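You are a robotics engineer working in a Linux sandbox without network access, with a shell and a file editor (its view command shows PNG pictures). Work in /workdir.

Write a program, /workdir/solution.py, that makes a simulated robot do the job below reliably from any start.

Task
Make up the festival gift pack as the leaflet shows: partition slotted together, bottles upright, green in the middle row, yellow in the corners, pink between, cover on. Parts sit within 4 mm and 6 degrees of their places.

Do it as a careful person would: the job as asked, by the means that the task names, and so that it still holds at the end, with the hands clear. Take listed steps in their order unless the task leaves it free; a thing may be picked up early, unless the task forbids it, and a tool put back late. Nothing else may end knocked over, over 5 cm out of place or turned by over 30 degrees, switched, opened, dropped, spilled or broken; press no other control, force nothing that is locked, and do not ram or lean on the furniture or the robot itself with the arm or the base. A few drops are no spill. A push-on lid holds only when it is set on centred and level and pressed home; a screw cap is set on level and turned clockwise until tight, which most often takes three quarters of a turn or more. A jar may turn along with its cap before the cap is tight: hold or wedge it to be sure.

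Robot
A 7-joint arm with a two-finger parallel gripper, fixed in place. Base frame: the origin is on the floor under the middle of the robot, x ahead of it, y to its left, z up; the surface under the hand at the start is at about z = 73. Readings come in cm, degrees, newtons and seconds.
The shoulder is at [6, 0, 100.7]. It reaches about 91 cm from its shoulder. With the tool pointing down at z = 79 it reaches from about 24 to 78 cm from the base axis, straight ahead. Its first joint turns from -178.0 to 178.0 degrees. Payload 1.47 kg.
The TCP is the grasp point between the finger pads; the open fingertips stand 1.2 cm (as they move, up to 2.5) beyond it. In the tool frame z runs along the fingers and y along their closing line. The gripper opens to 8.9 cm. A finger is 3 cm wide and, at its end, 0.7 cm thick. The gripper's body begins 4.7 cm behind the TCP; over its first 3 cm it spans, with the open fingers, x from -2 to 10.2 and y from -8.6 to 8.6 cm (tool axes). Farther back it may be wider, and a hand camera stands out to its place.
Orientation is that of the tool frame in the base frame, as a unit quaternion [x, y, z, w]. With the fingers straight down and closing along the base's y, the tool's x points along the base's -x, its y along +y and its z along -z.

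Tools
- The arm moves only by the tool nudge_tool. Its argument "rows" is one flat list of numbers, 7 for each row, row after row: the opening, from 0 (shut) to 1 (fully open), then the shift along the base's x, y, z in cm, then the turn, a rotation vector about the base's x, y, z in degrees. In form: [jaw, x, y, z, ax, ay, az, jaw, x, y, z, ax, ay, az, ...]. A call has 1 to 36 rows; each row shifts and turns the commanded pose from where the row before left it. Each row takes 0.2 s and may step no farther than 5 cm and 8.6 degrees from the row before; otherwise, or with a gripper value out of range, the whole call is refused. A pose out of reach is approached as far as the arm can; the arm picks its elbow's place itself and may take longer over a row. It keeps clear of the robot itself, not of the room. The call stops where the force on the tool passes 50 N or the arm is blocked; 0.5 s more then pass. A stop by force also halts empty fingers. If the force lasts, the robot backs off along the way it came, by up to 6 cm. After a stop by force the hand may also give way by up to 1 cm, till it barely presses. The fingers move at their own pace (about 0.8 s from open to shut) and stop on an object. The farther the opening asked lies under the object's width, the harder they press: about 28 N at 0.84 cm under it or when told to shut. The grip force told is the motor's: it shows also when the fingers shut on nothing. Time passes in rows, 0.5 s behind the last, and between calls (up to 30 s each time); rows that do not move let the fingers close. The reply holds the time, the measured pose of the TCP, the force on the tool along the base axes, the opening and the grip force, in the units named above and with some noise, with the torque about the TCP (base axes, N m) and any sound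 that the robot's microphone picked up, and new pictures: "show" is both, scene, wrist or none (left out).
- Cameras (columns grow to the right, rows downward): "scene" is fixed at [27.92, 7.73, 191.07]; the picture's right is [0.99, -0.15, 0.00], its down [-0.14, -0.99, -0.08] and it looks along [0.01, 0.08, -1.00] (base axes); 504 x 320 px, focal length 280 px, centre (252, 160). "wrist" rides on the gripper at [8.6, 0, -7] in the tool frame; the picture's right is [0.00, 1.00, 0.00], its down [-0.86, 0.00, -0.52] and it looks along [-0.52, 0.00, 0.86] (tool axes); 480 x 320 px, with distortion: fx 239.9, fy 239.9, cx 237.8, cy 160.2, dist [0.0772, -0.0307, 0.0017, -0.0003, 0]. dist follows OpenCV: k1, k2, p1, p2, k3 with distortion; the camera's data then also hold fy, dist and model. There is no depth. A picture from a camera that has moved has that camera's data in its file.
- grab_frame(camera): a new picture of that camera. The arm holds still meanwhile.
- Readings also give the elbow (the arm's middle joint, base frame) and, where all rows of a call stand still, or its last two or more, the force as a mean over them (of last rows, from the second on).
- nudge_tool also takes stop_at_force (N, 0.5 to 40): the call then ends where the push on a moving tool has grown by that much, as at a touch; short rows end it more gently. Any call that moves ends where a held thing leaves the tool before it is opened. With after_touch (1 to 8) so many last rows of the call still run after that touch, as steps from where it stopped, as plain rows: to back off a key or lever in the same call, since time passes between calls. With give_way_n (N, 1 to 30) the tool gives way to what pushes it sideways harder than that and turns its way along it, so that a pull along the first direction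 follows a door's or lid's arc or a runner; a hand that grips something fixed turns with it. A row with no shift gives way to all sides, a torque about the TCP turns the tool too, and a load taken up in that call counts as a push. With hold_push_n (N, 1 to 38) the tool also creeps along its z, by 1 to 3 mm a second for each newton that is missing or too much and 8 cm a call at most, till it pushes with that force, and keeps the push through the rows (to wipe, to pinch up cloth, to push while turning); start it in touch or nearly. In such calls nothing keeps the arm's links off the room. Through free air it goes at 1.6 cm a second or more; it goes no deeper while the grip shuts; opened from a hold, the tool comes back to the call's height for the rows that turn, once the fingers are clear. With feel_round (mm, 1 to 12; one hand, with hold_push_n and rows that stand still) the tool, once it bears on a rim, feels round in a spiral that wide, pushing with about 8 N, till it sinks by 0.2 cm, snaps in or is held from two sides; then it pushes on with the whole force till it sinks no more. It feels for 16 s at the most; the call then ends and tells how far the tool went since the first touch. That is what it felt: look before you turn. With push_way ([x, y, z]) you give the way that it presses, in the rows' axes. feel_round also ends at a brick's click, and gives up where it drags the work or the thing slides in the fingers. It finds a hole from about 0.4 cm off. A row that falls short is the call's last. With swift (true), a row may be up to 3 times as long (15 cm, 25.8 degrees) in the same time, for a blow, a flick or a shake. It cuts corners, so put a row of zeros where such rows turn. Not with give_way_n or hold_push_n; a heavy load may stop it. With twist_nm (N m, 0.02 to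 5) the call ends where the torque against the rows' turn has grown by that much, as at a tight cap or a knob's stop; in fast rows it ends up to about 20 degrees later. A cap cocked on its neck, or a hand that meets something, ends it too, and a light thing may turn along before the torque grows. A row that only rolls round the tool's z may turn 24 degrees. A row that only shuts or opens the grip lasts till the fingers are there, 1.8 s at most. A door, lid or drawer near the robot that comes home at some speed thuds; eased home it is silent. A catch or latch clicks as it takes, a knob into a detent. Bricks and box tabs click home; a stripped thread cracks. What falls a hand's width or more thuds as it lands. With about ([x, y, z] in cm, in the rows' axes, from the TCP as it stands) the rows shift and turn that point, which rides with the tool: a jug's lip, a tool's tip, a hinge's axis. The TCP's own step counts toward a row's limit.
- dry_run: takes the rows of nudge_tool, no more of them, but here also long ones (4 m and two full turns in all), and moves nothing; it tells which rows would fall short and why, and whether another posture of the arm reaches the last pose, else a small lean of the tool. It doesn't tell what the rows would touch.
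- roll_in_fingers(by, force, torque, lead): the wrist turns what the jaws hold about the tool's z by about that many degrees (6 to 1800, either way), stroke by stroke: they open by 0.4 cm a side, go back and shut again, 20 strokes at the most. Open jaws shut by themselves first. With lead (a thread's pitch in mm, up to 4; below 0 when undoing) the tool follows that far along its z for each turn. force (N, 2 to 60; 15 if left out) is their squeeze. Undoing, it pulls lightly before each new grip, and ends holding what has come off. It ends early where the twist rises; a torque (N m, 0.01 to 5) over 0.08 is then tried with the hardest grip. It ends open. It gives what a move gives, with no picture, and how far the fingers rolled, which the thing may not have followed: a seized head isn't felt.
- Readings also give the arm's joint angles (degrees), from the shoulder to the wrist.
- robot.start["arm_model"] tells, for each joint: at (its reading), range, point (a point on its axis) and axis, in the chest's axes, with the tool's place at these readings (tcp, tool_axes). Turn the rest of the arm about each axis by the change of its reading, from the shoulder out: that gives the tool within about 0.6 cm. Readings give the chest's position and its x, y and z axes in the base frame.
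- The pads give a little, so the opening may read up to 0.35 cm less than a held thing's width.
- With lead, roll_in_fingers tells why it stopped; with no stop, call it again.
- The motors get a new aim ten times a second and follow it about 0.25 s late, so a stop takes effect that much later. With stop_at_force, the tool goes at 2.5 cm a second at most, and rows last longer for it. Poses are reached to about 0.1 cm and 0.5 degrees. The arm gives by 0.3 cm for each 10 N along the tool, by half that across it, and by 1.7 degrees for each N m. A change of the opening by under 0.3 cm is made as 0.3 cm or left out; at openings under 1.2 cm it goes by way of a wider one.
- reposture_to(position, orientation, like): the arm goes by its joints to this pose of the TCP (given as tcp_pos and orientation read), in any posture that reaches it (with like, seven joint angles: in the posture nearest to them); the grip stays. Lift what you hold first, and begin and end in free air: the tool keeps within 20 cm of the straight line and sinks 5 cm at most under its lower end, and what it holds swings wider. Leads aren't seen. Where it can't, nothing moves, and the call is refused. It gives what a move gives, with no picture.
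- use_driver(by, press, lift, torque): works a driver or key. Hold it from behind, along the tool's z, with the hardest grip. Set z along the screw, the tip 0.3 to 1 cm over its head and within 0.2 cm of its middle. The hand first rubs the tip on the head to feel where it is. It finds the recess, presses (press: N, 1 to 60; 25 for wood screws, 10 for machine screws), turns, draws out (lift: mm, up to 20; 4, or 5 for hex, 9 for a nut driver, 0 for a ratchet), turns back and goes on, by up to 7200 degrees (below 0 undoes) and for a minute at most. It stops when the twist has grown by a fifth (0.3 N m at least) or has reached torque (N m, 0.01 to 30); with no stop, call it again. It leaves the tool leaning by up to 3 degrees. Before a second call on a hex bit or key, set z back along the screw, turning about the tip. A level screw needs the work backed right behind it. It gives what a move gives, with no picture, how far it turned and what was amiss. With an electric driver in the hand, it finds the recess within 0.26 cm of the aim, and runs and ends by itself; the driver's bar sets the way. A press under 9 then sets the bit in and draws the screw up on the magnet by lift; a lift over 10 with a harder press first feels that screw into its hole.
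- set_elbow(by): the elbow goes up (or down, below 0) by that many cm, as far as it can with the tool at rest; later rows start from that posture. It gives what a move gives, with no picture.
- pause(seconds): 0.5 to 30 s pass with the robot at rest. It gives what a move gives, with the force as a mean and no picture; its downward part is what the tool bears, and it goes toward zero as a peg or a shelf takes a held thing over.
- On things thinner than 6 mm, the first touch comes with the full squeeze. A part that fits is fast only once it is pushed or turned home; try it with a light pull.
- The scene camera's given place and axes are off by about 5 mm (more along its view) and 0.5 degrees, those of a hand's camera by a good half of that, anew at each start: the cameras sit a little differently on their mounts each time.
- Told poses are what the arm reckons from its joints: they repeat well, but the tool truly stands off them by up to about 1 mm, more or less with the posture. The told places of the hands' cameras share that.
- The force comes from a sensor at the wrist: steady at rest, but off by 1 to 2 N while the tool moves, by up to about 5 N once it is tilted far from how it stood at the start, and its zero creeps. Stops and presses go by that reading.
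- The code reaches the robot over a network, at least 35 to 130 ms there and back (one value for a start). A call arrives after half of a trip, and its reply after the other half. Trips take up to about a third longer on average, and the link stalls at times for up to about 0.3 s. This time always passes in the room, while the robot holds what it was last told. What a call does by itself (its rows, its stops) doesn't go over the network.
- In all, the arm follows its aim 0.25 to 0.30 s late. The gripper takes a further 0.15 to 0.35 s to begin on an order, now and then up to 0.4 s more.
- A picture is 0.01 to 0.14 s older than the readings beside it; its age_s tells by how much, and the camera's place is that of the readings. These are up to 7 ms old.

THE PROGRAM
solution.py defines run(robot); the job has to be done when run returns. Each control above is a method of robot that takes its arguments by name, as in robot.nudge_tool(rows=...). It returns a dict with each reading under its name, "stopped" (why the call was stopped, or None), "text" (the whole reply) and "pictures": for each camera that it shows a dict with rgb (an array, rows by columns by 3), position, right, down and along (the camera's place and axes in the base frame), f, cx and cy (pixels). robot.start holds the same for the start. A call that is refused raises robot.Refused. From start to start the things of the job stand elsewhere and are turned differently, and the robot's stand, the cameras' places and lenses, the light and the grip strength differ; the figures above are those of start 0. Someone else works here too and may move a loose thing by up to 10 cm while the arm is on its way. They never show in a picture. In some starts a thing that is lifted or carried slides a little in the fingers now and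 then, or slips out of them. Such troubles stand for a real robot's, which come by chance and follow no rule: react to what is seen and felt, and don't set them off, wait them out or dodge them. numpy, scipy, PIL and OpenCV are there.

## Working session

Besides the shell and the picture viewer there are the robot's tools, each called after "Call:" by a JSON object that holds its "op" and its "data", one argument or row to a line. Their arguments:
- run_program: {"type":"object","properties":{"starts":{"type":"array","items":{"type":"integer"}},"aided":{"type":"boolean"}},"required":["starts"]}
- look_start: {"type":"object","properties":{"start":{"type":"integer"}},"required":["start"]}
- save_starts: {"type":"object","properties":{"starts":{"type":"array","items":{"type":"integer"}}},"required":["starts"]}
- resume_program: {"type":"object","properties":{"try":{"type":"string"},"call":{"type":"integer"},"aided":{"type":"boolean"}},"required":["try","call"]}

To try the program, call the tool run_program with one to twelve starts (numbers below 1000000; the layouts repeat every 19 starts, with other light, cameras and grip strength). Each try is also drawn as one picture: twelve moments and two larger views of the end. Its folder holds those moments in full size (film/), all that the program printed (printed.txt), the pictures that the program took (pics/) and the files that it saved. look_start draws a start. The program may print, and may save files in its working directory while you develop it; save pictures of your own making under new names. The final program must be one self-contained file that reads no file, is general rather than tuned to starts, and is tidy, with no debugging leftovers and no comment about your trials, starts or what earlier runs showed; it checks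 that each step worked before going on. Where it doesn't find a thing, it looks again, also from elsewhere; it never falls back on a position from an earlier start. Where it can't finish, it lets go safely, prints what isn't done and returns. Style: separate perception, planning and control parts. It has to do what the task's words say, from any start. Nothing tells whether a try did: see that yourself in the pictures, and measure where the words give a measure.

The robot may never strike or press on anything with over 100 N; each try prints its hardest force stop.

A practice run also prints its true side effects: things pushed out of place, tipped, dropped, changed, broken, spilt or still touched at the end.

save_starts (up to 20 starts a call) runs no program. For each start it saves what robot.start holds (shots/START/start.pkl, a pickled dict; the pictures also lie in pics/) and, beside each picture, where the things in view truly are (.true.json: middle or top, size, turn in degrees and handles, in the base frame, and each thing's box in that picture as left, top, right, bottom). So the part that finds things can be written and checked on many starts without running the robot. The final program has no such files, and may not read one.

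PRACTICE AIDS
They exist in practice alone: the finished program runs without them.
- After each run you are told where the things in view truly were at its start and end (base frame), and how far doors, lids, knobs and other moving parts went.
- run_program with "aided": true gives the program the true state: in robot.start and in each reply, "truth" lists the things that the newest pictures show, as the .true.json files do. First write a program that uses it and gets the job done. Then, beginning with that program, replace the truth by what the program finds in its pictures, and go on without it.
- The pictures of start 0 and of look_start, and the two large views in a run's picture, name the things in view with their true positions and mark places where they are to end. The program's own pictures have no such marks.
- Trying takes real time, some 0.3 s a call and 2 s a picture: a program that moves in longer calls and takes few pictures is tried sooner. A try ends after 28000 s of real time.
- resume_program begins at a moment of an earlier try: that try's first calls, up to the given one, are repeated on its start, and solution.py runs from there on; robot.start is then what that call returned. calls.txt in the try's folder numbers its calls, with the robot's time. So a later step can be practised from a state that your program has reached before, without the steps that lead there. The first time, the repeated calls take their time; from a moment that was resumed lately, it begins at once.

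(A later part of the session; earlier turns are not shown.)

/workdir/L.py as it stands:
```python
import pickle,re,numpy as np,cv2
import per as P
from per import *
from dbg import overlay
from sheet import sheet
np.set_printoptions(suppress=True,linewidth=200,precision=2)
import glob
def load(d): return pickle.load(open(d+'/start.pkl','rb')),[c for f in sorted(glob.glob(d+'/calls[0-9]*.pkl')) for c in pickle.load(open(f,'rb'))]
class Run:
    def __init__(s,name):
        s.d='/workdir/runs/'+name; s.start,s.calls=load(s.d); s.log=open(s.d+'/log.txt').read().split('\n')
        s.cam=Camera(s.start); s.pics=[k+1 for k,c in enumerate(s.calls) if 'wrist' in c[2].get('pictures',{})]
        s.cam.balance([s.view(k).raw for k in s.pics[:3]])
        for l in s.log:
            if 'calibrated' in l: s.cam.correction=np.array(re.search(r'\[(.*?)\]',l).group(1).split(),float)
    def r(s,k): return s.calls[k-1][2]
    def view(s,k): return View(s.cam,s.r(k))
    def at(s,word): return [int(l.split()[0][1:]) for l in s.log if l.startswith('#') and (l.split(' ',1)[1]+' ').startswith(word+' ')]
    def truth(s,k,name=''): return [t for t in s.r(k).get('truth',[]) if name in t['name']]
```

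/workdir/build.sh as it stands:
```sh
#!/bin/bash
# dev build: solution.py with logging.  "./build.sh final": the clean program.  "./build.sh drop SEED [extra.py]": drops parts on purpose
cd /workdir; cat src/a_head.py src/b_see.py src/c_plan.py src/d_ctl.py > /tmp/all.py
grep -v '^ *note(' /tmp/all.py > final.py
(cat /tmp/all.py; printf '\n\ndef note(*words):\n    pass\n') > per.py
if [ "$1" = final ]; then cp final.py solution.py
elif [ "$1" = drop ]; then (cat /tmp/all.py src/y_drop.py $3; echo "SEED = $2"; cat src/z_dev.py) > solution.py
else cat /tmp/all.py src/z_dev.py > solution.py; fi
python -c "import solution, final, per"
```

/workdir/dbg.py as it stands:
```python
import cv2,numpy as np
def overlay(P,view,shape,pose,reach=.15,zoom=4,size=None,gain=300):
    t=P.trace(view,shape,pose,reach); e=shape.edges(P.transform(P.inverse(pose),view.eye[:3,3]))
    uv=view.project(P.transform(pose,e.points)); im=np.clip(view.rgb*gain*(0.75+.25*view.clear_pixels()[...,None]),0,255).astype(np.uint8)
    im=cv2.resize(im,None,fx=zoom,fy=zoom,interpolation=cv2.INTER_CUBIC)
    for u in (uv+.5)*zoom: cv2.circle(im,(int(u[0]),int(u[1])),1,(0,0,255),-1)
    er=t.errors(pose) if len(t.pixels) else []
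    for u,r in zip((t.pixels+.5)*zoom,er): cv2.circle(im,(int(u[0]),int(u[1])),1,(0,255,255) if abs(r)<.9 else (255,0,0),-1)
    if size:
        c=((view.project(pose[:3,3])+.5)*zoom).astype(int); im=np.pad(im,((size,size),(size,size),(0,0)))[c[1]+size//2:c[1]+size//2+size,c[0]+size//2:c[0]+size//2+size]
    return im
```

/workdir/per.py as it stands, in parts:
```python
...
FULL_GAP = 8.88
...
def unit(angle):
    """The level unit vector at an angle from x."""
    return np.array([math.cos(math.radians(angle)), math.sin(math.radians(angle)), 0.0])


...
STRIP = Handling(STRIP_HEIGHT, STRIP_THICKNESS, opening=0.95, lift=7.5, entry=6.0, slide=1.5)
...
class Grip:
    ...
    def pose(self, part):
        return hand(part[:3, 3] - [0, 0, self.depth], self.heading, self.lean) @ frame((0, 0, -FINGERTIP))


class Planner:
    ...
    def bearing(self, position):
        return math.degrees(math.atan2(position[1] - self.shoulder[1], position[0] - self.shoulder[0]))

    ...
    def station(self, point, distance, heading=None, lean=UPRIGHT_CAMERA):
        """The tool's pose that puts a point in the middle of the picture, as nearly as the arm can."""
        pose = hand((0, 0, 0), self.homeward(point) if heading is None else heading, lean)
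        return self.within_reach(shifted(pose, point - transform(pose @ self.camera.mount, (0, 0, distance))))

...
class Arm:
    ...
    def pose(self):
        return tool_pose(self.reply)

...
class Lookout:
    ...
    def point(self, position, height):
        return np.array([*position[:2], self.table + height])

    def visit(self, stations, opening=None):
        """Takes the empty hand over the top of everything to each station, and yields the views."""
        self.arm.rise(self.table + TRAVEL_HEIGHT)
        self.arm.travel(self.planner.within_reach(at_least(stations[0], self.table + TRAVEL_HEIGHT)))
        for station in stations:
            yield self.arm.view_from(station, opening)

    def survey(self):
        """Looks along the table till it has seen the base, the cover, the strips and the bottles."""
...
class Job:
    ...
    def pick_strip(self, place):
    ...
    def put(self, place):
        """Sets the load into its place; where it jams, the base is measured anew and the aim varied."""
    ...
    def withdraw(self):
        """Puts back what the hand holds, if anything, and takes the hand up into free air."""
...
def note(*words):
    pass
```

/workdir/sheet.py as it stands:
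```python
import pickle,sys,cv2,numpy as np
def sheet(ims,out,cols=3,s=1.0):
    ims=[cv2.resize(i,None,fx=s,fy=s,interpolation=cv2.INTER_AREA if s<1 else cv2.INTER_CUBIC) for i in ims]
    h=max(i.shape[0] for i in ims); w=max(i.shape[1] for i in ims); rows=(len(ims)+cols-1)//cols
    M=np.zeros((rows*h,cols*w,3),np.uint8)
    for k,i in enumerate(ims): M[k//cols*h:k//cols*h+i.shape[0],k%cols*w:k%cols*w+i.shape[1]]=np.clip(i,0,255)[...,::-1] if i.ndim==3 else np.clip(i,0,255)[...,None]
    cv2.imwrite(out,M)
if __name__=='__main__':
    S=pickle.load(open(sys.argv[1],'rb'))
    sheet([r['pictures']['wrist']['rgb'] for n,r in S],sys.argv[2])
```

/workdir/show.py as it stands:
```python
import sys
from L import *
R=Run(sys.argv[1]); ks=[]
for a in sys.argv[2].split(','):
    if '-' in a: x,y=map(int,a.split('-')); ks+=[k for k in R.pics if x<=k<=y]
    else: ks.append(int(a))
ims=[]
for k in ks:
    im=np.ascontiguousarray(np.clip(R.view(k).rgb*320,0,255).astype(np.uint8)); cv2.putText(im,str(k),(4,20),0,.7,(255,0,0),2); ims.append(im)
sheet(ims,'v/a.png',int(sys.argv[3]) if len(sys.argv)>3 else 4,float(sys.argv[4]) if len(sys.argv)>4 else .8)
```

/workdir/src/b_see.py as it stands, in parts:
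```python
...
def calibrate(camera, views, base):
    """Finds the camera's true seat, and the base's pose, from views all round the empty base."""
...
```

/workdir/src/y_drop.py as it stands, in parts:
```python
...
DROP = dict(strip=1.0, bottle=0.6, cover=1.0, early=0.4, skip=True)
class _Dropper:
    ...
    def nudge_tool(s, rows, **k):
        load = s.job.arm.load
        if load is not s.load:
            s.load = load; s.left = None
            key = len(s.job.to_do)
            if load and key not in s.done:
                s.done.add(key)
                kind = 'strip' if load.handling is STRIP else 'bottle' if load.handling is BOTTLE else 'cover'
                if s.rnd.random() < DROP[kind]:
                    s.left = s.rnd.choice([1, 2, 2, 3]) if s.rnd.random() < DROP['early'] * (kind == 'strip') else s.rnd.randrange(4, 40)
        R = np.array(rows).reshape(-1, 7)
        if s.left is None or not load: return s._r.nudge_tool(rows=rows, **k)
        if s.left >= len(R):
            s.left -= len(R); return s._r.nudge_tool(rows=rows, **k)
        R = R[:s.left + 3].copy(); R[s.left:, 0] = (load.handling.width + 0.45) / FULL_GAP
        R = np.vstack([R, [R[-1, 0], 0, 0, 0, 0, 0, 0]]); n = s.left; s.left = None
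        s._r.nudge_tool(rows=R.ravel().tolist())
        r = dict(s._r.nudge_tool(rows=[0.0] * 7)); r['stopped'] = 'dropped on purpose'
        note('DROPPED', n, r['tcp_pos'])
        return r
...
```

```bash
cd /workdir && cat > src/x_exp.py <<'E'
    def run(s):
        DROP.update(strip=1.0, early=0.75)
        L = s.lookout
        L.survey(); L.calibrate()
        while s.to_do[0].handling is STRIP:
            place = s.to_do[0]
            try:
                s.pick_strip(place); s.put(place)
            except GiveUp as e: note('SKIP', e)
            except Mishap as e:
                note('MISHAP', e); at = s.arm.pose[:3, 3]; s.withdraw()
                if 'slipped' in str(e):
                    c = L.point(at, 3)
                    views = list(L.visit([s.planner.station(c + d * unit(s.planner.bearing(c) + a), 30) for d, a in ((3, 180), (9, 110), (9, -110), (8, 0))], FULL_GAP))
                    note('FALLEN', place.kind, [(t['name'][:5], t['centre'], t['yaw'], t['tilt']) for t in s.arm.reply['truth'] if t['tilt'] > 2 and 'eaflet' not in t['name']])
            s.to_do.pop(0)
E
sed -i 's/s.rnd.choice(\[1, 2, 2, 3\])/s.rnd.choice([2, 2, 3, 3, 4])/' src/y_drop.py; ./build.sh drop 5 src/x_exp.py; python show.py 019_start33 33,34,35,48,49,50 3 1.0; python - <<'E'
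from L import *
R=Run('019_start33'); print(R.r(35)['truth'][:4])
E
```

```text
[{'name': 'gift pack base', 'centre': [39.4, 47.6, 76.0], 'size': [23.1, 17.8, 6.0], 'yaw': 153.0, 'tilt': 0, 'foot_top_z': [73.0, 79.0]}, {'name': 'gift pack cover', 'centre': [16.1, 77.6, 79.5], 'size': [22.9, 17.6, 11.5], 'yaw': -48.0, 'tilt': 0, 'foot_top_z': [73.8, 85.3]}, {'name': 'long partition strip', 'centre': [6.4, 69.1, 77.9], 'size': [20.7, 0.3, 6.0], 'yaw': -48.0, 'tilt': 8, 'foot_top_z': [73.8, 82.0]}, {'name': 'long partition strip', 'centre': [8.1, 70.3, 76.8], 'size': [20.7, 0.3, 6.0], 'yaw': -48.0, 'tilt': 0, 'foot_top_z': [73.8, 79.8]}]
```

View /workdir/v/a.png

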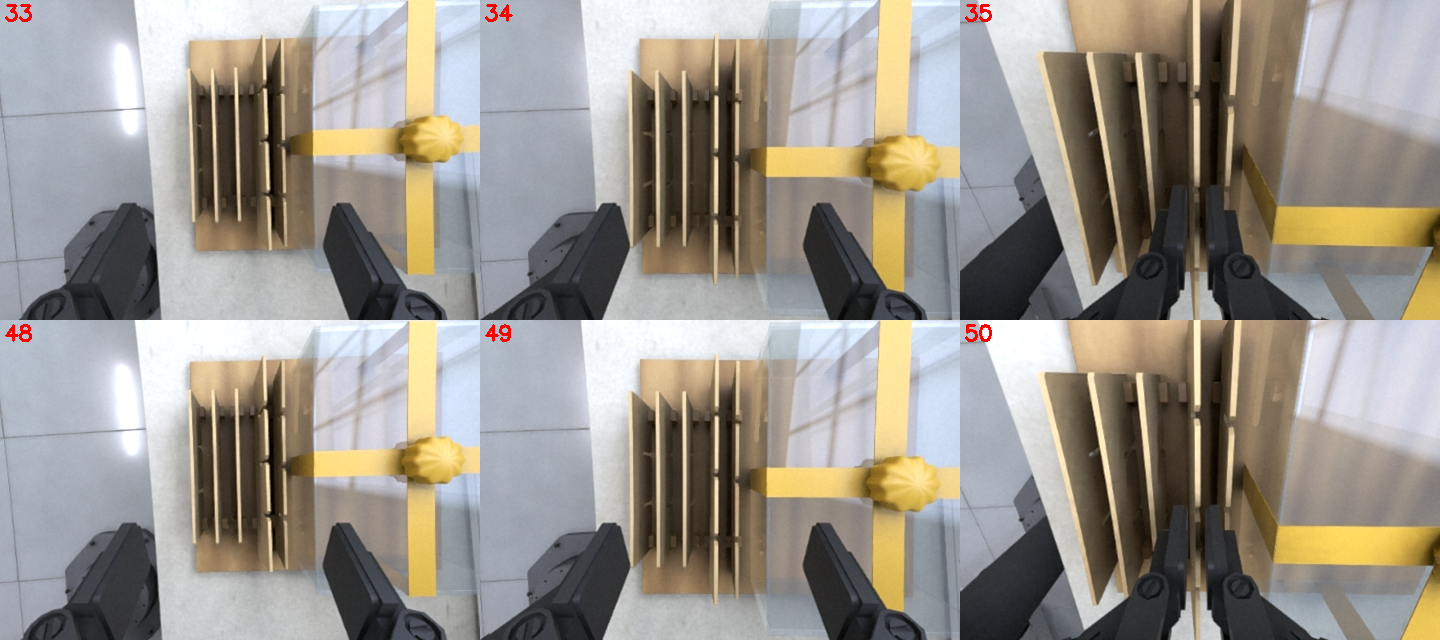

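Call:
{"op": "run_program", "data": {
  "starts": [0,1,2,3,4,5,7,8],
  "aided": true
}}

```text
start 0: the program ran to its end; ended at 188 s after 89 calls; force stops 0; side effects: none; picture: runs/020_start0/film.png
truly, at the start (base frame, cm): gift pack base middle [31.3, 34.1, 76.0], turned 71.0 degrees; gift pack cover middle [16.3, 65.4, 79.5], turned -38.0 degrees; long partition strip middle [8.3, 55.0, 76.8], turned -38.0 degrees; long partition strip middle [9.7, 56.8, 76.8], turned -38.0 degrees; short partition strip middle [4.1, 49.6, 76.8], turned -38.0 degrees; short partition strip middle [5.5, 51.4, 76.8], turned -38.0 degrees; short partition strip middle [6.9, 53.2, 76.8], turned -38.0 degrees; mango sherbet bottle middle [49.2, 1.7, 80.0], turned 72.0 degrees; rose sherbet bottle middle [54.8, -4.0, 80.0], turned 63.0 degrees; rose sherbet bottle middle [60.3, 1.3, 80.0], turned 45.0 degrees; mango sherbet bottle middle [54.6, 7.0, 80.0], turned 54.0 degrees; khus sherbet bottle middle [41.6, 7.7, 80.0], turned -62.0 degrees; khus sherbet bottle middle [48.9, 14.6, 80.0], turned 51.0 degrees; khus sherbet bottle middle [54.5, 18.0, 80.0], turned 45.0 degrees; khus sherbet bottle middle [59.9, 23.4, 80.0], turned 27.0 degrees; mango sherbet bottle middle [60.1, 12.3, 80.0], turned 36.0 degrees
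truly, at the end (base frame, cm): gift pack base middle [31.3, 34.1, 76.0], turned 71.0 degrees; gift pack cover middle [16.3, 65.3, 79.5], turned -38.0 degrees; long partition strip middle [9.2, 56.0, 78.0], turned -38.0 degrees; long partition strip middle [9.8, 56.9, 76.8], turned -38.0 degrees; short partition strip middle [1.6, 46.6, 73.6], turned -38.0 degrees; short partition strip middle [5.5, 51.4, 76.8], turned -38.0 degrees; short partition strip middle [6.9, 53.2, 76.8], turned -38.0 degrees; mango sherbet bottle middle [49.2, 1.7, 80.0], turned 72.0 degrees; rose sherbet bottle middle [54.8, -4.0, 80.0], turned 63.0 degrees; rose sherbet bottle middle [60.3, 1.3, 80.0], turned 45.0 degrees; mango sherbet bottle middle [54.6, 7.0, 80.0], turned 54.0 degrees; khus sherbet bottle middle [41.6, 7.7, 80.0], turned -62.0 degrees; khus sherbet bottle middle [48.9, 14.6, 80.0], turned 51.0 degrees; khus sherbet bottle middle [54.5, 18.0, 80.0], turned 45.0 degrees; khus sherbet bottle middle [59.9, 23.4, 80.0], turned 27.0 degrees; mango sherbet bottle middle [60.1, 12.3, 80.0], turned 36.0 degrees
The gift pack is made up.

start 1: the program ran to its end; ended at 195 s after 90 calls; force stops 0; side effects: none; picture: runs/020_start1/film.png
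truly, at the start (base frame, cm): gift pack base middle [30.6, 48.5, 76.0], turned -130.0 degrees; gift pack cover middle [13.9, 79.0, 79.5], turned -44.0 degrees; long partition strip middle [4.9, 69.5, 76.8], turned -44.0 degrees; long partition strip middle [6.5, 71.2, 76.8], turned -44.0 degrees; short partition strip middle [0.1, 64.5, 76.8], turned -44.0 degrees; short partition strip middle [1.7, 66.2, 76.8], turned -44.0 degrees; short partition strip middle [3.3, 67.9, 76.8], turned -44.0 degrees; mango sherbet bottle middle [45.9, 14.9, 80.0], turned 66.0 degrees; rose sherbet bottle middle [52.5, 8.5, 80.0], turned -124.0 degrees; rose sherbet bottle middle [56.8, 13.4, 80.0], turned 39.0 degrees; mango sherbet bottle middle [51.8, 19.7, 80.0], turned 48.0 degrees; khus sherbet bottle middle [40.9, 21.2, 80.0], turned 12.0 degrees; khus sherbet bottle middle [46.8, 25.9, 80.0], turned 57.0 degrees; khus sherbet bottle middle [52.8, 30.6, 80.0], turned 39.0 degrees; khus sherbet bottle middle [58.7, 35.4, 80.0], turned 21.0 degrees; mango sherbet bottle middle [57.8, 24.4, 80.0], turned 30.0 degrees
truly, at the end (base frame, cm): gift pack base middle [30.6, 48.5, 76.0], turned -130.0 degrees; gift pack cover middle [14.0, 79.1, 79.5], turned -44.0 degrees; long partition strip middle [27.9, 52.8, 77.8], turned -110.0 degrees; long partition strip middle [6.5, 71.2, 76.8], turned -44.0 degrees; short partition strip middle [0.2, 64.4, 76.8], turned -43.0 degrees; short partition strip middle [1.7, 66.2, 76.8], turned -44.0 degrees; short partition strip middle [3.3, 67.9, 76.8], turned -44.0 degrees; mango sherbet bottle middle [45.9, 14.9, 80.0], turned 66.0 degrees; rose sherbet bottle middle [52.5, 8.5, 80.0], turned -124.0 degrees; rose sherbet bottle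 middle [56.8, 13.4, 80.0], turned 39.0 degrees; mango sherbet bottle middle [51.8, 19.7, 80.0], turned 48.0 degrees; khus sherbet bottle middle [40.9, 21.2, 80.0], turned 12.0 degrees; khus sherbet bottle middle [46.8, 25.9, 80.0], turned 57.0 degrees; khus sherbet bottle middle [52.8, 30.6, 80.0], turned 39.0 degrees; khus sherbet bottle middle [58.7, 35.4, 80.0], turned 21.0 degrees; mango sherbet bottle middle [57.8, 24.4, 80.0], turned 30.0 degrees
The gift pack is made up.

start 2: the program ran to its end; ended at 201 s after 93 calls; force stops 0; side effects: none; picture: runs/020_start2/film.png
truly, at the start (base frame, cm): gift pack base middle [45.7, -1.2, 76.0], turned -86.0 degrees; gift pack cover middle [53.4, 32.1, 79.5], turned -89.0 degrees; long partition strip middle [40.3, 32.0, 76.8], turned -89.0 degrees; long partition strip middle [42.6, 32.0, 76.8], turned -89.0 degrees; short partition strip middle [33.4, 31.9, 76.8], turned -89.0 degrees; short partition strip middle [35.7, 31.9, 76.8], turned -89.0 degrees; short partition strip middle [38.0, 31.9, 76.8], turned -89.0 degrees; mango sherbet bottle middle [33.8, -33.6, 80.0], turned 39.0 degrees; rose sherbet bottle middle [33.9, -43.0, 80.0], turned -175.0 degrees; rose sherbet bottle middle [42.9, -39.9, 80.0], turned 12.0 degrees; mango sherbet bottle middle [41.3, -32.1, 80.0], turned 21.0 degrees; khus sherbet bottle middle [32.2, -25.8, 80.0], turned -15.0 degrees; khus sherbet bottle middle [39.6, -24.2, 80.0], turned 30.0 degrees; khus sherbet bottle middle [47.1, -22.7, 80.0], turned 12.0 degrees; khus sherbet bottle middle [54.5, -21.1, 80.0], turned -6.0 degrees; mango sherbet bottle middle [48.7, -30.5, 80.0], turned 3.0 degrees
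truly, at the end (base frame, cm): gift pack base middle [45.7, -1.2, 76.0], turned -86.0 degrees; gift pack cover middle [53.4, 32.1, 79.5], turned -89.0 degrees; long partition strip middle [48.1, 12.7, 76.0], turned 168.0 degrees; long partition strip middle [42.4, 31.9, 76.8], turned -89.0 degrees; short partition strip middle [45.5, -6.7, 79.4], turned -176.0 degrees; short partition strip middle [35.7, 31.9, 76.8], turned -90.0 degrees; short partition strip middle [38.0, 31.9, 76.8], turned -89.0 degrees; mango sherbet bottle middle [33.8, -33.6, 80.0], turned 39.0 degrees; rose sherbet bottle middle [33.9, -43.0, 80.0], turned -175.0 degrees; rose sherbet bottle middle [42.9, -39.9, 80.0], turned 12.0 degrees; mango sherbet bottle middle [41.3, -32.1, 80.0], turned 21.0 degrees; khus sherbet bottle middle [32.2, -25.8, 80.0], turned -15.0 degrees; khus sherbet bottle middle [39.6, -24.2, 80.0], turned 30.0 degrees; khus sherbet bottle middle [47.1, -22.7, 80.0], turned 12.0 degrees; khus sherbet bottle middle [54.5, -21.1, 80.0], turned -6.0 degrees; mango sherbet bottle middle [48.7, -30.5, 80.0], turned 3.0 degrees
The gift pack is made up.

start 3: the program ran to its end; ended at 209 s after 95 calls; force stops 0; side effects: none; picture: runs/020_start3/film.png
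truly, at the start (base frame, cm): gift pack base middle [32.9, 51.5, 76.0], turned 107.0 degrees; gift pack cover middle [14.8, 80.3, 79.5], turned -39.0 degrees; long partition strip middle [6.6, 70.1, 76.8], turned -39.0 degrees; long partition strip middle [8.0, 71.9, 76.8], turned -39.0 degrees; short partition strip middle [2.3, 64.7, 76.8], turned -39.0 degrees; short partition strip middle [3.7, 66.5, 76.8], turned -39.0 degrees; short partition strip middle [5.2, 68.3, 76.8], turned -39.0 degrees; mango sherbet bottle middle [44.6, 20.2, 80.0], turned 20.0 degrees; rose sherbet bottle middle [50.6, 13.6, 80.0], turned 57.0 degrees; rose sherbet bottle middle [56.5, 18.4, 80.0], turned 39.0 degrees; mango sherbet bottle middle [51.4, 24.6, 80.0], turned 48.0 degrees; khus sherbet bottle middle [40.4, 26.0, 80.0], turned 12.0 degrees; khus sherbet bottle middle [46.3, 30.8, 80.0], turned 57.0 degrees; khus sherbet bottle middle [52.2, 35.6, 80.0], turned 39.0 degrees; khus sherbet bottle middle [56.5, 40.9, 80.0], turned -122.0 degrees; mango sherbet bottle middle [57.1, 31.4, 80.0], turned -140.0 degrees
truly, at the end (base frame, cm): gift pack base middle [32.9, 51.5, 76.0], turned 107.0 degrees; gift pack cover middle [14.8, 80.3, 79.5], turned -39.0 degrees; long partition strip middle [30.4, 50.7, 76.8], turned -73.0 degrees; long partition strip middle [8.1, 71.9, 76.8], turned -38.0 degrees; short partition strip middle [32.9, 51.5, 76.8], turned -163.0 degrees; short partition strip middle [34.7, 46.5, 80.6], turned -163.0 degrees; short partition strip middle [17.8, 62.8, 79.0], turned -90.0 degrees; mango sherbet bottle middle [44.6, 20.2, 80.0], turned 20.0 degrees; rose sherbet bottle middle [50.6, 13.6, 80.0], turned 57.0 degrees; rose sherbet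 bottle middle [56.5, 18.4, 80.0], turned 39.0 degrees; mango sherbet bottle middle [51.4, 24.6, 80.0], turned 48.0 degrees; khus sherbet bottle middle [40.4, 26.0, 80.0], turned 12.0 degrees; khus sherbet bottle middle [46.3, 30.8, 80.0], turned 57.0 degrees; khus sherbet bottle middle [52.2, 35.6, 80.0], turned 39.0 degrees; khus sherbet bottle middle [56.5, 40.9, 80.0], turned -122.0 degrees; mango sherbet bottle middle [57.1, 31.4, 80.0], turned -140.0 degrees
The gift pack is made up.

start 4: the program ran to its end; ended at 185 s after 90 calls; force stops 0; side effects: none; picture: runs/020_start4/film.png
truly, at the start (base frame, cm): gift pack base middle [30.3, 38.8, 76.0], turned -145.0 degrees; gift pack cover middle [18.5, 64.2, 79.5], turned -47.0 degrees; long partition strip middle [8.8, 55.4, 76.8], turned -47.0 degrees; long partition strip middle [10.5, 56.9, 76.8], turned -47.0 degrees; short partition strip middle [3.8, 50.7, 76.8], turned -47.0 degrees; short partition strip middle [5.4, 52.2, 76.8], turned -47.0 degrees; short partition strip middle [7.1, 53.8, 76.8], turned -47.0 degrees; mango sherbet bottle middle [53.8, -0.3, 80.0], turned 82.0 degrees; rose sherbet bottle middle [60.3, -4.9, 80.0], turned 73.0 degrees; rose sherbet bottle middle [64.7, 1.4, 80.0], turned 55.0 degrees; mango sherbet bottle middle [58.1, 5.9, 80.0], turned 64.0 degrees; khus sherbet bottle middle [47.2, 4.2, 80.0], turned 28.0 degrees; khus sherbet bottle middle [51.5, 10.5, 80.0], turned 73.0 degrees; khus sherbet bottle middle [55.8, 16.7, 80.0], turned 55.0 degrees; khus sherbet bottle middle [60.2, 23.0, 80.0], turned 37.0 degrees; mango sherbet bottle middle [62.4, 12.2, 80.0], turned 46.0 degrees
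truly, at the end (base frame, cm): gift pack base middle [30.3, 38.8, 76.0], turned -145.0 degrees; gift pack cover middle [18.5, 64.2, 79.5], turned -47.0 degrees; long partition strip middle [8.9, 55.3, 76.8], turned -48.0 degrees; long partition strip middle [10.5, 56.9, 76.8], turned -47.0 degrees; short partition strip middle [30.3, 44.3, 79.9], turned -55.0 degrees; short partition strip middle [5.4, 52.3, 76.8], turned -47.0 degrees; short partition strip middle [7.1, 53.8, 76.8], turned -47.0 degrees; mango sherbet bottle middle [53.8, -0.3, 80.0], turned 82.0 degrees; rose sherbet bottle middle [60.3, -4.9, 80.0], turned 73.0 degrees; rose sherbet bottle middle [64.7, 1.4, 80.0], turned 55.0 degrees; mango sherbet bottle middle [58.1, 5.9, 80.0], turned 64.0 degrees; khus sherbet bottle middle [47.2, 4.2, 80.0], turned 28.0 degrees; khus sherbet bottle middle [51.5, 10.5, 80.0], turned 73.0 degrees; khus sherbet bottle middle [55.8, 16.7, 80.0], turned 55.0 degrees; khus sherbet bottle middle [60.2, 23.0, 80.0], turned 37.0 degrees; mango sherbet bottle middle [62.4, 12.2, 80.0], turned 46.0 degrees
The gift pack is made up.

start 5: the program ran to its end; ended at 194 s after 91 calls; force stops 0; side effects: none; picture: runs/020_start5/film.png
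truly, at the start (base frame, cm): gift pack base middle [43.1, 45.7, 76.0], turned -143.0 degrees; gift pack cover middle [23.2, 69.7, 79.5], turned -44.0 degrees; long partition strip middle [14.1, 60.4, 76.8], turned -44.0 degrees; long partition strip middle [15.7, 62.0, 76.8], turned -44.0 degrees; short partition strip middle [9.2, 55.5, 76.8], turned -44.0 degrees; short partition strip middle [10.9, 57.1, 76.8], turned -44.0 degrees; short partition strip middle [12.5, 58.7, 76.8], turned -44.0 degrees; mango sherbet bottle middle [53.0, 16.7, 80.0], turned 76.0 degrees; rose sherbet bottle middle [58.4, 9.9, 80.0], turned 126.0 degrees; rose sherbet bottle middle [64.0, 17.1, 80.0], turned 49.0 degrees; mango sherbet bottle middle [58.0, 22.4, 80.0], turned 58.0 degrees; khus sherbet bottle middle [47.0, 22.0, 80.0], turned 22.0 degrees; khus sherbet bottle middle [52.0, 27.7, 80.0], turned 67.0 degrees; khus sherbet bottle middle [57.0, 33.4, 80.0], turned 49.0 degrees; khus sherbet bottle middle [62.0, 39.1, 80.0], turned 31.0 degrees; mango sherbet bottle middle [63.0, 28.1, 80.0], turned 40.0 degrees
truly, at the end (base frame, cm): gift pack base middle [43.1, 45.7, 76.0], turned -143.0 degrees; gift pack cover middle [23.1, 69.5, 79.5], turned -44.0 degrees; long partition strip middle [30.4, 54.8, 73.6], turned -139.0 degrees; long partition strip middle [34.8, 54.5, 73.6], turned -144.0 degrees; short partition strip middle [8.9, 55.5, 76.8], turned -45.0 degrees; short partition strip middle [10.6, 56.9, 76.8], turned -45.0 degrees; short partition strip middle [12.3, 58.5, 76.8], turned -45.0 degrees; mango sherbet bottle middle [53.0, 16.7, 80.0], turned 76.0 degrees; rose sherbet bottle middle [58.4, 9.9, 80.0], turned 126.0 degrees; rose sherbet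 bottle middle [64.0, 17.1, 80.0], turned 49.0 degrees; mango sherbet bottle middle [58.0, 22.4, 80.0], turned 58.0 degrees; khus sherbet bottle middle [47.0, 22.0, 80.0], turned 22.0 degrees; khus sherbet bottle middle [52.0, 27.7, 80.0], turned 67.0 degrees; khus sherbet bottle middle [57.0, 33.4, 80.0], turned 49.0 degrees; khus sherbet bottle middle [62.0, 39.1, 80.0], turned 31.0 degrees; mango sherbet bottle middle [63.0, 28.1, 80.0], turned 40.0 degrees
The gift pack is made up.

start 7: the program ran to its end; ended at 186 s after 86 calls; force stops 0; side effects: none; picture: runs/020_start7/film.png
truly, at the start (base frame, cm): gift pack base middle [40.9, 34.5, 76.0], turned -134.0 degrees; gift pack cover middle [28.0, 64.9, 79.5], turned -63.0 degrees; long partition strip middle [16.3, 58.9, 76.8], turned -63.0 degrees; long partition strip middle [18.4, 60.0, 76.8], turned -63.0 degrees; short partition strip middle [10.2, 55.8, 76.8], turned -63.0 degrees; short partition strip middle [12.3, 56.8, 76.8], turned -63.0 degrees; short partition strip middle [14.3, 57.9, 76.8], turned -63.0 degrees; mango sherbet bottle middle [57.6, 4.7, 80.0], turned -44.0 degrees; rose sherbet bottle middle [63.5, 0.8, 80.0], turned 59.0 degrees; rose sherbet bottle middle [69.3, 5.8, 80.0], turned 41.0 degrees; mango sherbet bottle middle [64.0, 11.9, 80.0], turned 50.0 degrees; khus sherbet bottle middle [53.0, 12.9, 80.0], turned 14.0 degrees; khus sherbet bottle middle [58.7, 17.9, 80.0], turned 59.0 degrees; khus sherbet bottle middle [64.5, 22.9, 80.0], turned 41.0 degrees; khus sherbet bottle middle [70.2, 27.9, 80.0], turned 23.0 degrees; mango sherbet bottle middle [69.7, 16.9, 80.0], turned 32.0 degrees
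truly, at the end (base frame, cm): gift pack base middle [40.9, 34.5, 76.0], turned -134.0 degrees; gift pack cover middle [28.0, 64.9, 79.5], turned -63.0 degrees; long partition strip middle [39.0, 36.4, 76.8], turned -134.0 degrees; long partition strip middle [18.4, 60.0, 76.8], turned -63.0 degrees; short partition strip middle [33.9, 45.4, 73.1], turned -139.0 degrees; short partition strip middle [12.4, 56.8, 76.8], turned -63.0 degrees; short partition strip middle [14.3, 57.8, 76.8], turned -63.0 degrees; mango sherbet bottle middle [57.6, 4.7, 80.0], turned -44.0 degrees; rose sherbet bottle middle [63.5, 0.8, 80.0], turned 59.0 degrees; rose sherbet bottle middle [69.3, 5.8, 80.0], turned 41.0 degrees; mango sherbet bottle middle [64.0, 11.9, 80.0], turned 50.0 degrees; khus sherbet bottle middle [53.0, 12.9, 80.0], turned 14.0 degrees; khus sherbet bottle middle [58.7, 17.9, 80.0], turned 59.0 degrees; khus sherbet bottle middle [64.5, 22.9, 80.0], turned 41.0 degrees; khus sherbet bottle middle [70.2, 27.9, 80.0], turned 23.0 degrees; mango sherbet bottle middle [69.7, 16.9, 80.0], turned 32.0 degrees
The gift pack is made up.

start 8: the program ran to its end; ended at 173 s after 83 calls; force stops 0; side effects: none; picture: runs/020_start8/film.png
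truly, at the start (base frame, cm): gift pack base middle [56.9, 15.6, 76.0], turned -16.0 degrees; gift pack cover middle [61.3, 47.9, 79.5], turned 79.0 degrees; long partition strip middle [47.6, 46.3, 76.8], turned -102.0 degrees; long partition strip middle [49.9, 45.8, 76.8], turned -102.0 degrees; short partition strip middle [40.9, 47.7, 76.8], turned -102.0 degrees; short partition strip middle [43.1, 47.2, 76.8], turned -102.0 degrees; short partition strip middle [45.4, 46.7, 76.8], turned -102.0 degrees; mango sherbet bottle middle [41.8, -11.6, 80.0], turned 20.0 degrees; rose sherbet bottle middle [40.9, -19.6, 80.0], turned 11.0 degrees; rose sherbet bottle middle [48.5, -20.5, 80.0], turned -7.0 degrees; mango sherbet bottle middle [49.4, -12.5, 80.0], turned 2.0 degrees; khus sherbet bottle middle [42.8, -3.7, 80.0], turned -34.0 degrees; khus sherbet bottle middle [50.3, -4.6, 80.0], turned 11.0 degrees; khus sherbet bottle middle [57.9, -5.4, 80.0], turned -7.0 degrees; khus sherbet bottle middle [65.4, -6.3, 80.0], turned -25.0 degrees; mango sherbet bottle middle [56.9, -13.4, 80.0], turned -16.0 degrees
truly, at the end (base frame, cm): gift pack base middle [56.9, 15.6, 76.0], turned -16.0 degrees; gift pack cover middle [61.5, 47.8, 79.5], turned 80.0 degrees; long partition strip middle [54.9, 31.1, 73.9], turned -175.0 degrees; long partition strip middle [50.1, 45.7, 76.8], turned -102.0 degrees; short partition strip middle [41.2, 47.4, 76.8], turned -102.0 degrees; short partition strip middle [43.5, 47.1, 76.8], turned -102.0 degrees; short partition strip middle [45.6, 46.7, 76.8], turned -102.0 degrees; mango sherbet bottle middle [41.8, -11.6, 80.0], turned 20.0 degrees; rose sherbet bottle middle [40.9, -19.6, 80.0], turned 11.0 degrees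; rose sherbet bottle middle [48.5, -20.5, 80.0], turned -7.0 degrees; mango sherbet bottle middle [49.4, -12.5, 80.0], turned 2.0 degrees; khus sherbet bottle middle [42.8, -3.7, 80.0], turned -34.0 degrees; khus sherbet bottle middle [50.3, -4.6, 80.0], turned 11.0 degrees; khus sherbet bottle middle [57.9, -5.4, 80.0], turned -7.0 degrees; khus sherbet bottle middle [65.4, -6.3, 80.0], turned -25.0 degrees; mango sherbet bottle middle [56.9, -13.4, 80.0], turned -16.0 degrees
The gift pack is made up.
```

```bash
cd /workdir && cat > t41.py <<'E'
from L import *
import os,sys
S=[]
for d in sorted(glob.glob(f'runs/{sys.argv[1]}_*')):
    R=Run(os.path.basename(d)); last=None
    for l in R.log:
        if 'DROPPED' in l: last=l
        if 'MISHAP' in l and 'slipped' not in l or 'SKIP' in l: print('      ',l[:80])
        if 'FALLEN' in l:
            k=int(l.split()[0][1:]); print(d[5:],last.split()[2] if last else None,l[:230]); last=None
E
python t41.py 020
```

```text
020_start0 2 #29 FALLEN long ()
020_start0 3 #44 FALLEN long ((long  (9.20 56.00 78.00) -38.00 29) (long  (9.80 57.00 76.80) -38.00 4))
020_start0 7 #59 FALLEN short ((long  (9.20 56.00 78.00) -38.00 29) (long  (9.80 57.00 76.80) -38.00 4))
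020_start0 4 #74 FALLEN short ((long  (9.20 56.00 78.00) -38.00 29) (long  (9.80 56.90 76.80) -38.00 4))
020_start0 3 #89 FALLEN short ((long  (9.20 56.00 78.00) -38.00 29) (long  (9.80 56.90 76.80) -38.00 4) (short (1.60 46.60 73.60) -38.00 98))
020_start1 12 #30 FALLEN long ((long  (27.90 52.80 77.80) -110.00 110))
020_start1 2 #45 FALLEN long ((long  (27.90 52.80 77.80) -110.00 110))
020_start1 3 #60 FALLEN short ((long  (27.90 52.80 77.80) -110.00 110))
020_start1 2 #75 FALLEN short ((long  (27.90 52.80 77.80) -110.00 110))
020_start1 3 #90 FALLEN short ((long  (27.90 52.80 77.80) -110.00 110))
020_start2 19 #32 FALLEN long ((long  (48.10 12.70 76.00) 168.00 11))
020_start2 4 #47 FALLEN long ((long  (48.10 12.70 76.00) 168.00 11) (long  (43.50 31.90 78.40) -89.00 19))
020_start2 3 #62 FALLEN short ((long  (48.10 12.70 76.00) 168.00 11) (long  (42.50 31.90 76.80) -89.00 4))
020_start2 20 #78 FALLEN short ((long  (48.10 12.70 76.00) 168.00 11) (long  (42.40 31.90 76.80) -89.00 4) (short (45.50 -6.70 79.40) -176.00 22))
020_start2 2 #93 FALLEN short ((long  (48.10 12.70 76.00) 168.00 11) (long  (42.40 31.90 76.80) -89.00 4) (short (45.50 -6.70 79.40) -176.00 22))
020_start3 2 #29 FALLEN long ()
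020_start3 5 #47 FALLEN long ()
020_start3 26 #63 FALLEN short ()
020_start3 25 #79 FALLEN short ((short (34.70 46.50 80.60) -163.00 7))
020_start3 9 #95 FALLEN short ((long  (8.10 71.90 76.80) -38.00 3) (short (34.70 46.50 80.60) -163.00 7) (short (17.80 62.80 79.00) -90.00 90))
020_start4 2 #29 FALLEN long ()
020_start4 4 #44 FALLEN long ()
020_start4 2 #59 FALLEN short ()
020_start4 10 #75 FALLEN short ((short (30.30 44.30 79.90) -55.00 27))
020_start4 4 #90 FALLEN short ((short (30.30 44.30 79.90) -55.00 27))
020_start5 10 #30 FALLEN long ((long  (30.30 55.00 73.70) -140.00 83))
020_start5 10 #46 FALLEN long ((long  (30.40 54.90 73.60) -140.00 83) (long  (34.80 54.60 73.60) -144.00 95))
020_start5 2 #61 FALLEN short ((long  (30.40 54.90 73.60) -140.00 83) (long  (34.80 54.60 73.60) -144.00 95) (short (9.00 55.50 76.80) -44.00 3))
020_start5 3 #76 FALLEN short ((long  (30.40 54.80 73.60) -139.00 83) (long  (34.80 54.50 73.60) -144.00 95))
020_start5 3 #91 FALLEN short ((long  (30.40 54.80 73.60) -139.00 83) (long  (34.80 54.50 73.60) -144.00 95))
020_start7 4 #32 FALLEN long ()
020_start7 4 #47 FALLEN long ()
020_start7 19 #63 FALLEN short ((short (33.90 45.40 73.10) -139.00 90))
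020_start7 2 #78 FALLEN short ((short (33.90 45.40 73.10) -139.00 90) (short (12.40 56.80 76.80) -63.00 3))
       #85 MISHAP the fingers met something on their way down
020_start8 2 #29 FALLEN long ()
020_start8 9 #45 FALLEN long ((long  (54.70 31.10 73.90) -175.00 97))
020_start8 3 #60 FALLEN short ((long  (54.70 31.10 73.90) -175.00 97) (short (42.20 47.30 78.00) -102.00 28) (short (43.30 47.20 76.80) -102.00 4))
       #68 MISHAP the fingers met something on their way down
020_start8 2 #83 FALLEN short ((long  (54.90 31.10 73.90) -175.00 97) (short (41.20 47.40 76.80) -102.00 4) (short (43.50 47.10 76.80) -102.00 4))
```

```bash
cd /workdir && cat > t42.py <<'E'
from L import *
import sys
ims=[]
for a in sys.argv[1:]:
    n,ks=a.split(':'); R=Run(n)
    for k in map(int,ks.split(',')):
        im=np.ascontiguousarray(np.clip(R.view(k).rgb*320,0,255).astype(np.uint8)); cv2.putText(im,n[4:]+' '+str(k),(4,20),0,.6,(255,0,0),2); ims.append(im)
sheet(ims,'v/a.png',4,1.0)
E
python t42.py 020_start0:41,43,86,88 020_start1:27,29 020_start2:29,44 020_start3:76,92 020_start4:72 020_start5:27,43 020_start7:60 020_start8:42,57
```

```text
(no output)
```

View /workdir/v/a.png

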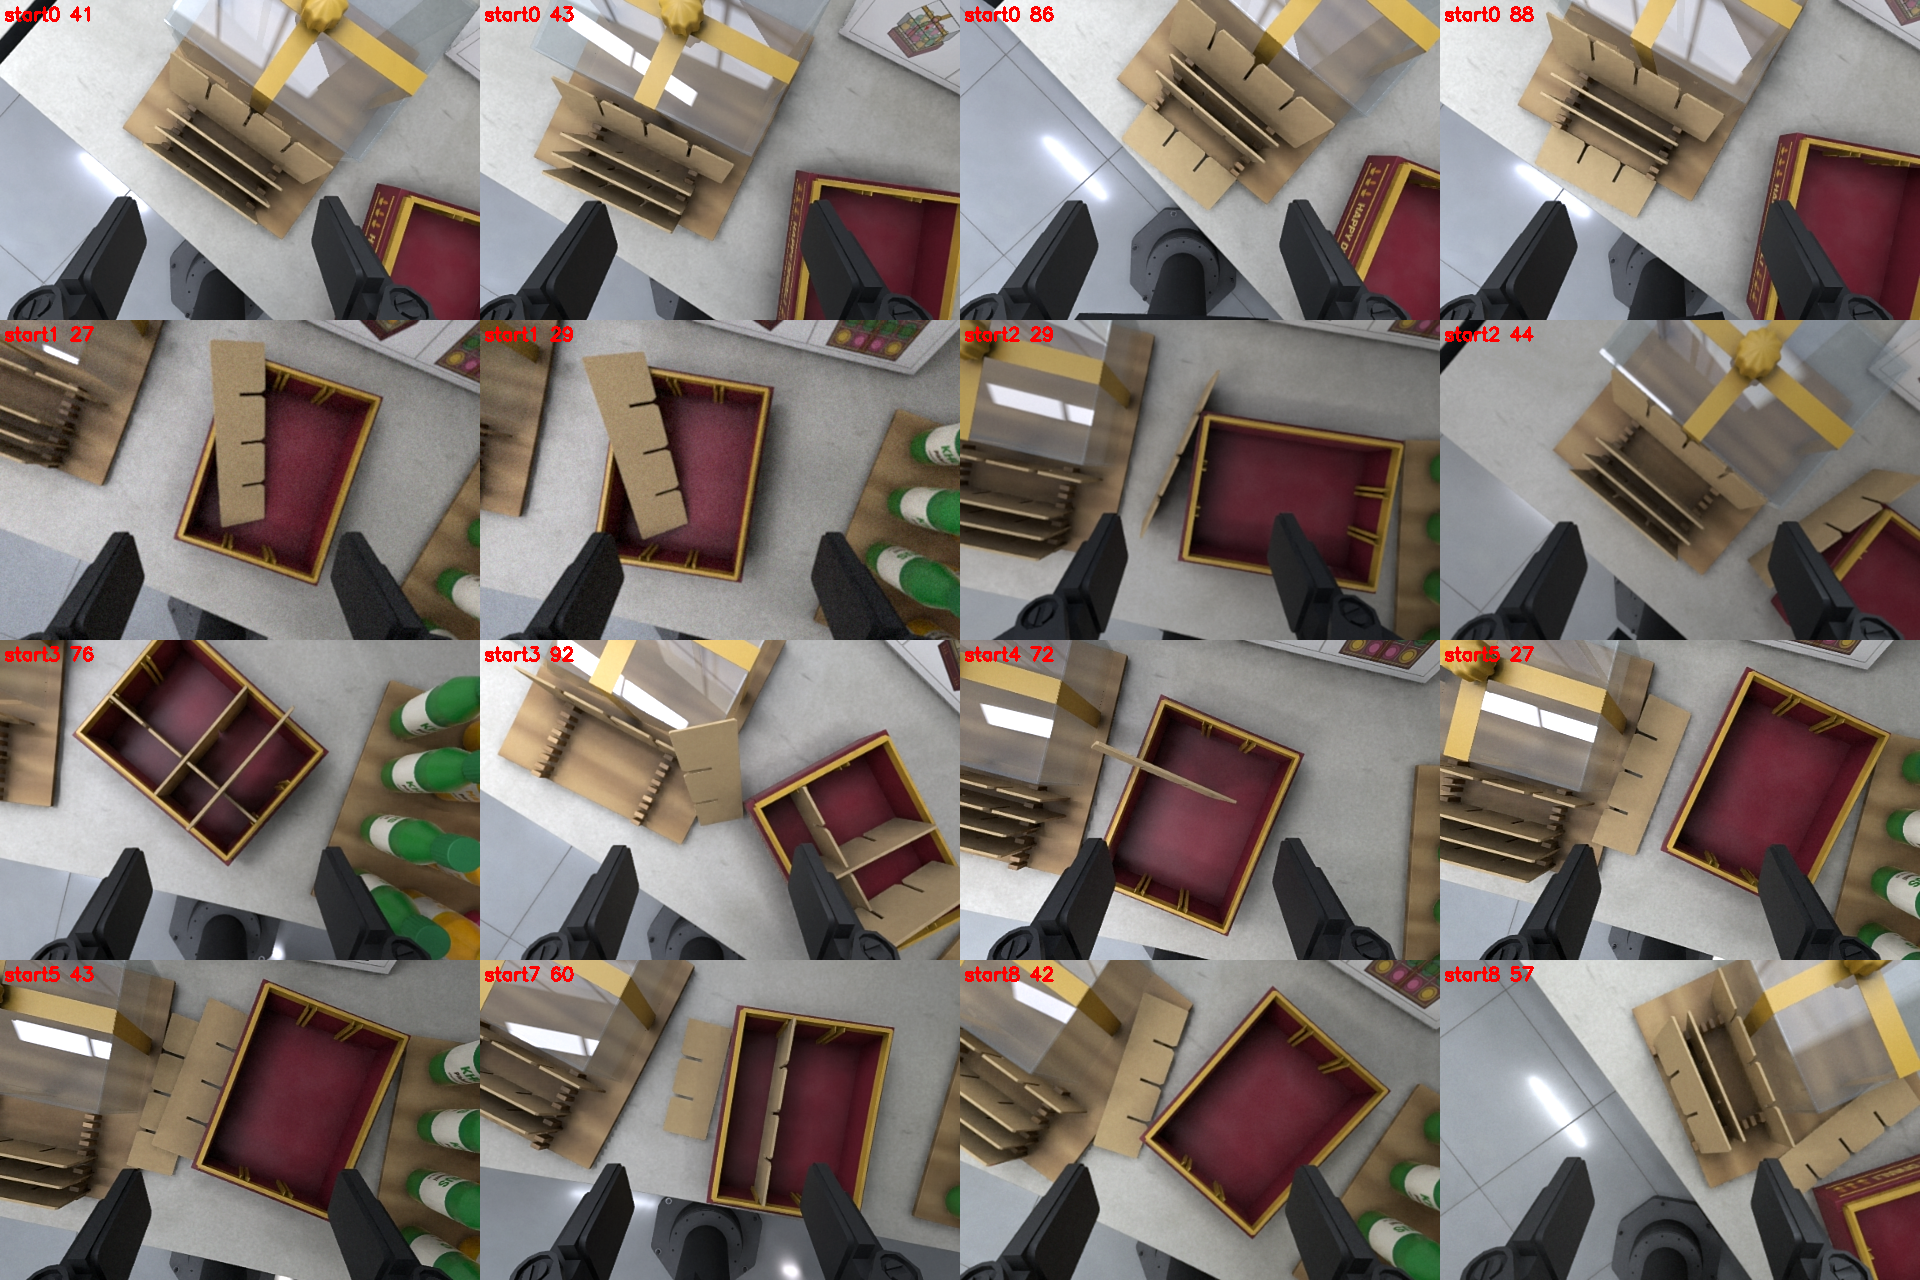

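```bash
cd /workdir && python - <<'E'
from L import *
print(cv2.__version__, hasattr(cv2,'createLineSegmentDetector'))
for n,k,pts in (('020_start0',86,[(200,160),(300,80),(250,30),(300,180),(175,70),(400,100),(390,240)]),('020_start1',27,[(235,60),(240,170),(70,130),(440,130)]),('020_start3',92,[(225,120),(130,140),(330,210),(420,270)]),('020_start5',27,[(210,100),(185,180),(90,235),(130,190)]),('020_start7',60,[(210,110),(120,120),(465,220)]),('020_start8',42,[(190,110),(160,60),(120,110)])):
    v=Run(n).view(k); im=cv2.blur(v.rgb,(5,5))
    print(n,[ (round(float(im[y,x].mean()),2),round(float(im[y,x,1]/im[y,x,0]),2),round(float(im[y,x,2]/im[y,x,0]),2)) for x,y in pts])
ims=[]
for n,k in (('020_start0',86),('020_start1',27),('020_start3',92),('020_start5',27),('020_start7',60),('020_start8',42),('020_start8',57),('020_start2',44)):
    v=Run(n).view(k); im=cv2.GaussianBlur(v.rgb,(0,0),1.2)+.01
    r,g,b=np.moveaxis(im,-1,0)
    ims.append(np.clip((g/r-.7)/.25,0,1)*255*((b/r<.8)&(b/r>.35)))
sheet(ims,'v/a.png',4,1.0)
E
```

```text
4.12.0 True
020_start0 [(0.56, 0.89, 0.7), (0.4, 0.86, 0.65), (0.43, 0.87, 0.66), (0.32, 0.82, 0.61), (0.54, 0.87, 0.68), (0.38, 1.01, 1.02), (0.25, 0.61, 0.51)]
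020_start1 [(0.42, 0.86, 0.66), (0.39, 0.86, 0.66), (0.12, 0.79, 0.56), (0.46, 1.0, 0.98)]
020_start3 [(0.39, 0.86, 0.66), (0.44, 0.82, 0.63), (0.18, 1.03, 1.09), (0.37, 0.86, 0.67)]
020_start5 [(0.32, 0.87, 0.68), (0.48, 0.87, 0.67), (0.22, 0.84, 0.61), (0.24, 0.83, 0.64)]
020_start7 [(0.41, 0.87, 0.67), (0.26, 0.86, 0.7), (0.24, 0.82, 0.59)]
020_start8 [(0.46, 0.87, 0.65), (0.24, 0.83, 0.6), (0.27, 0.86, 0.68)]
```

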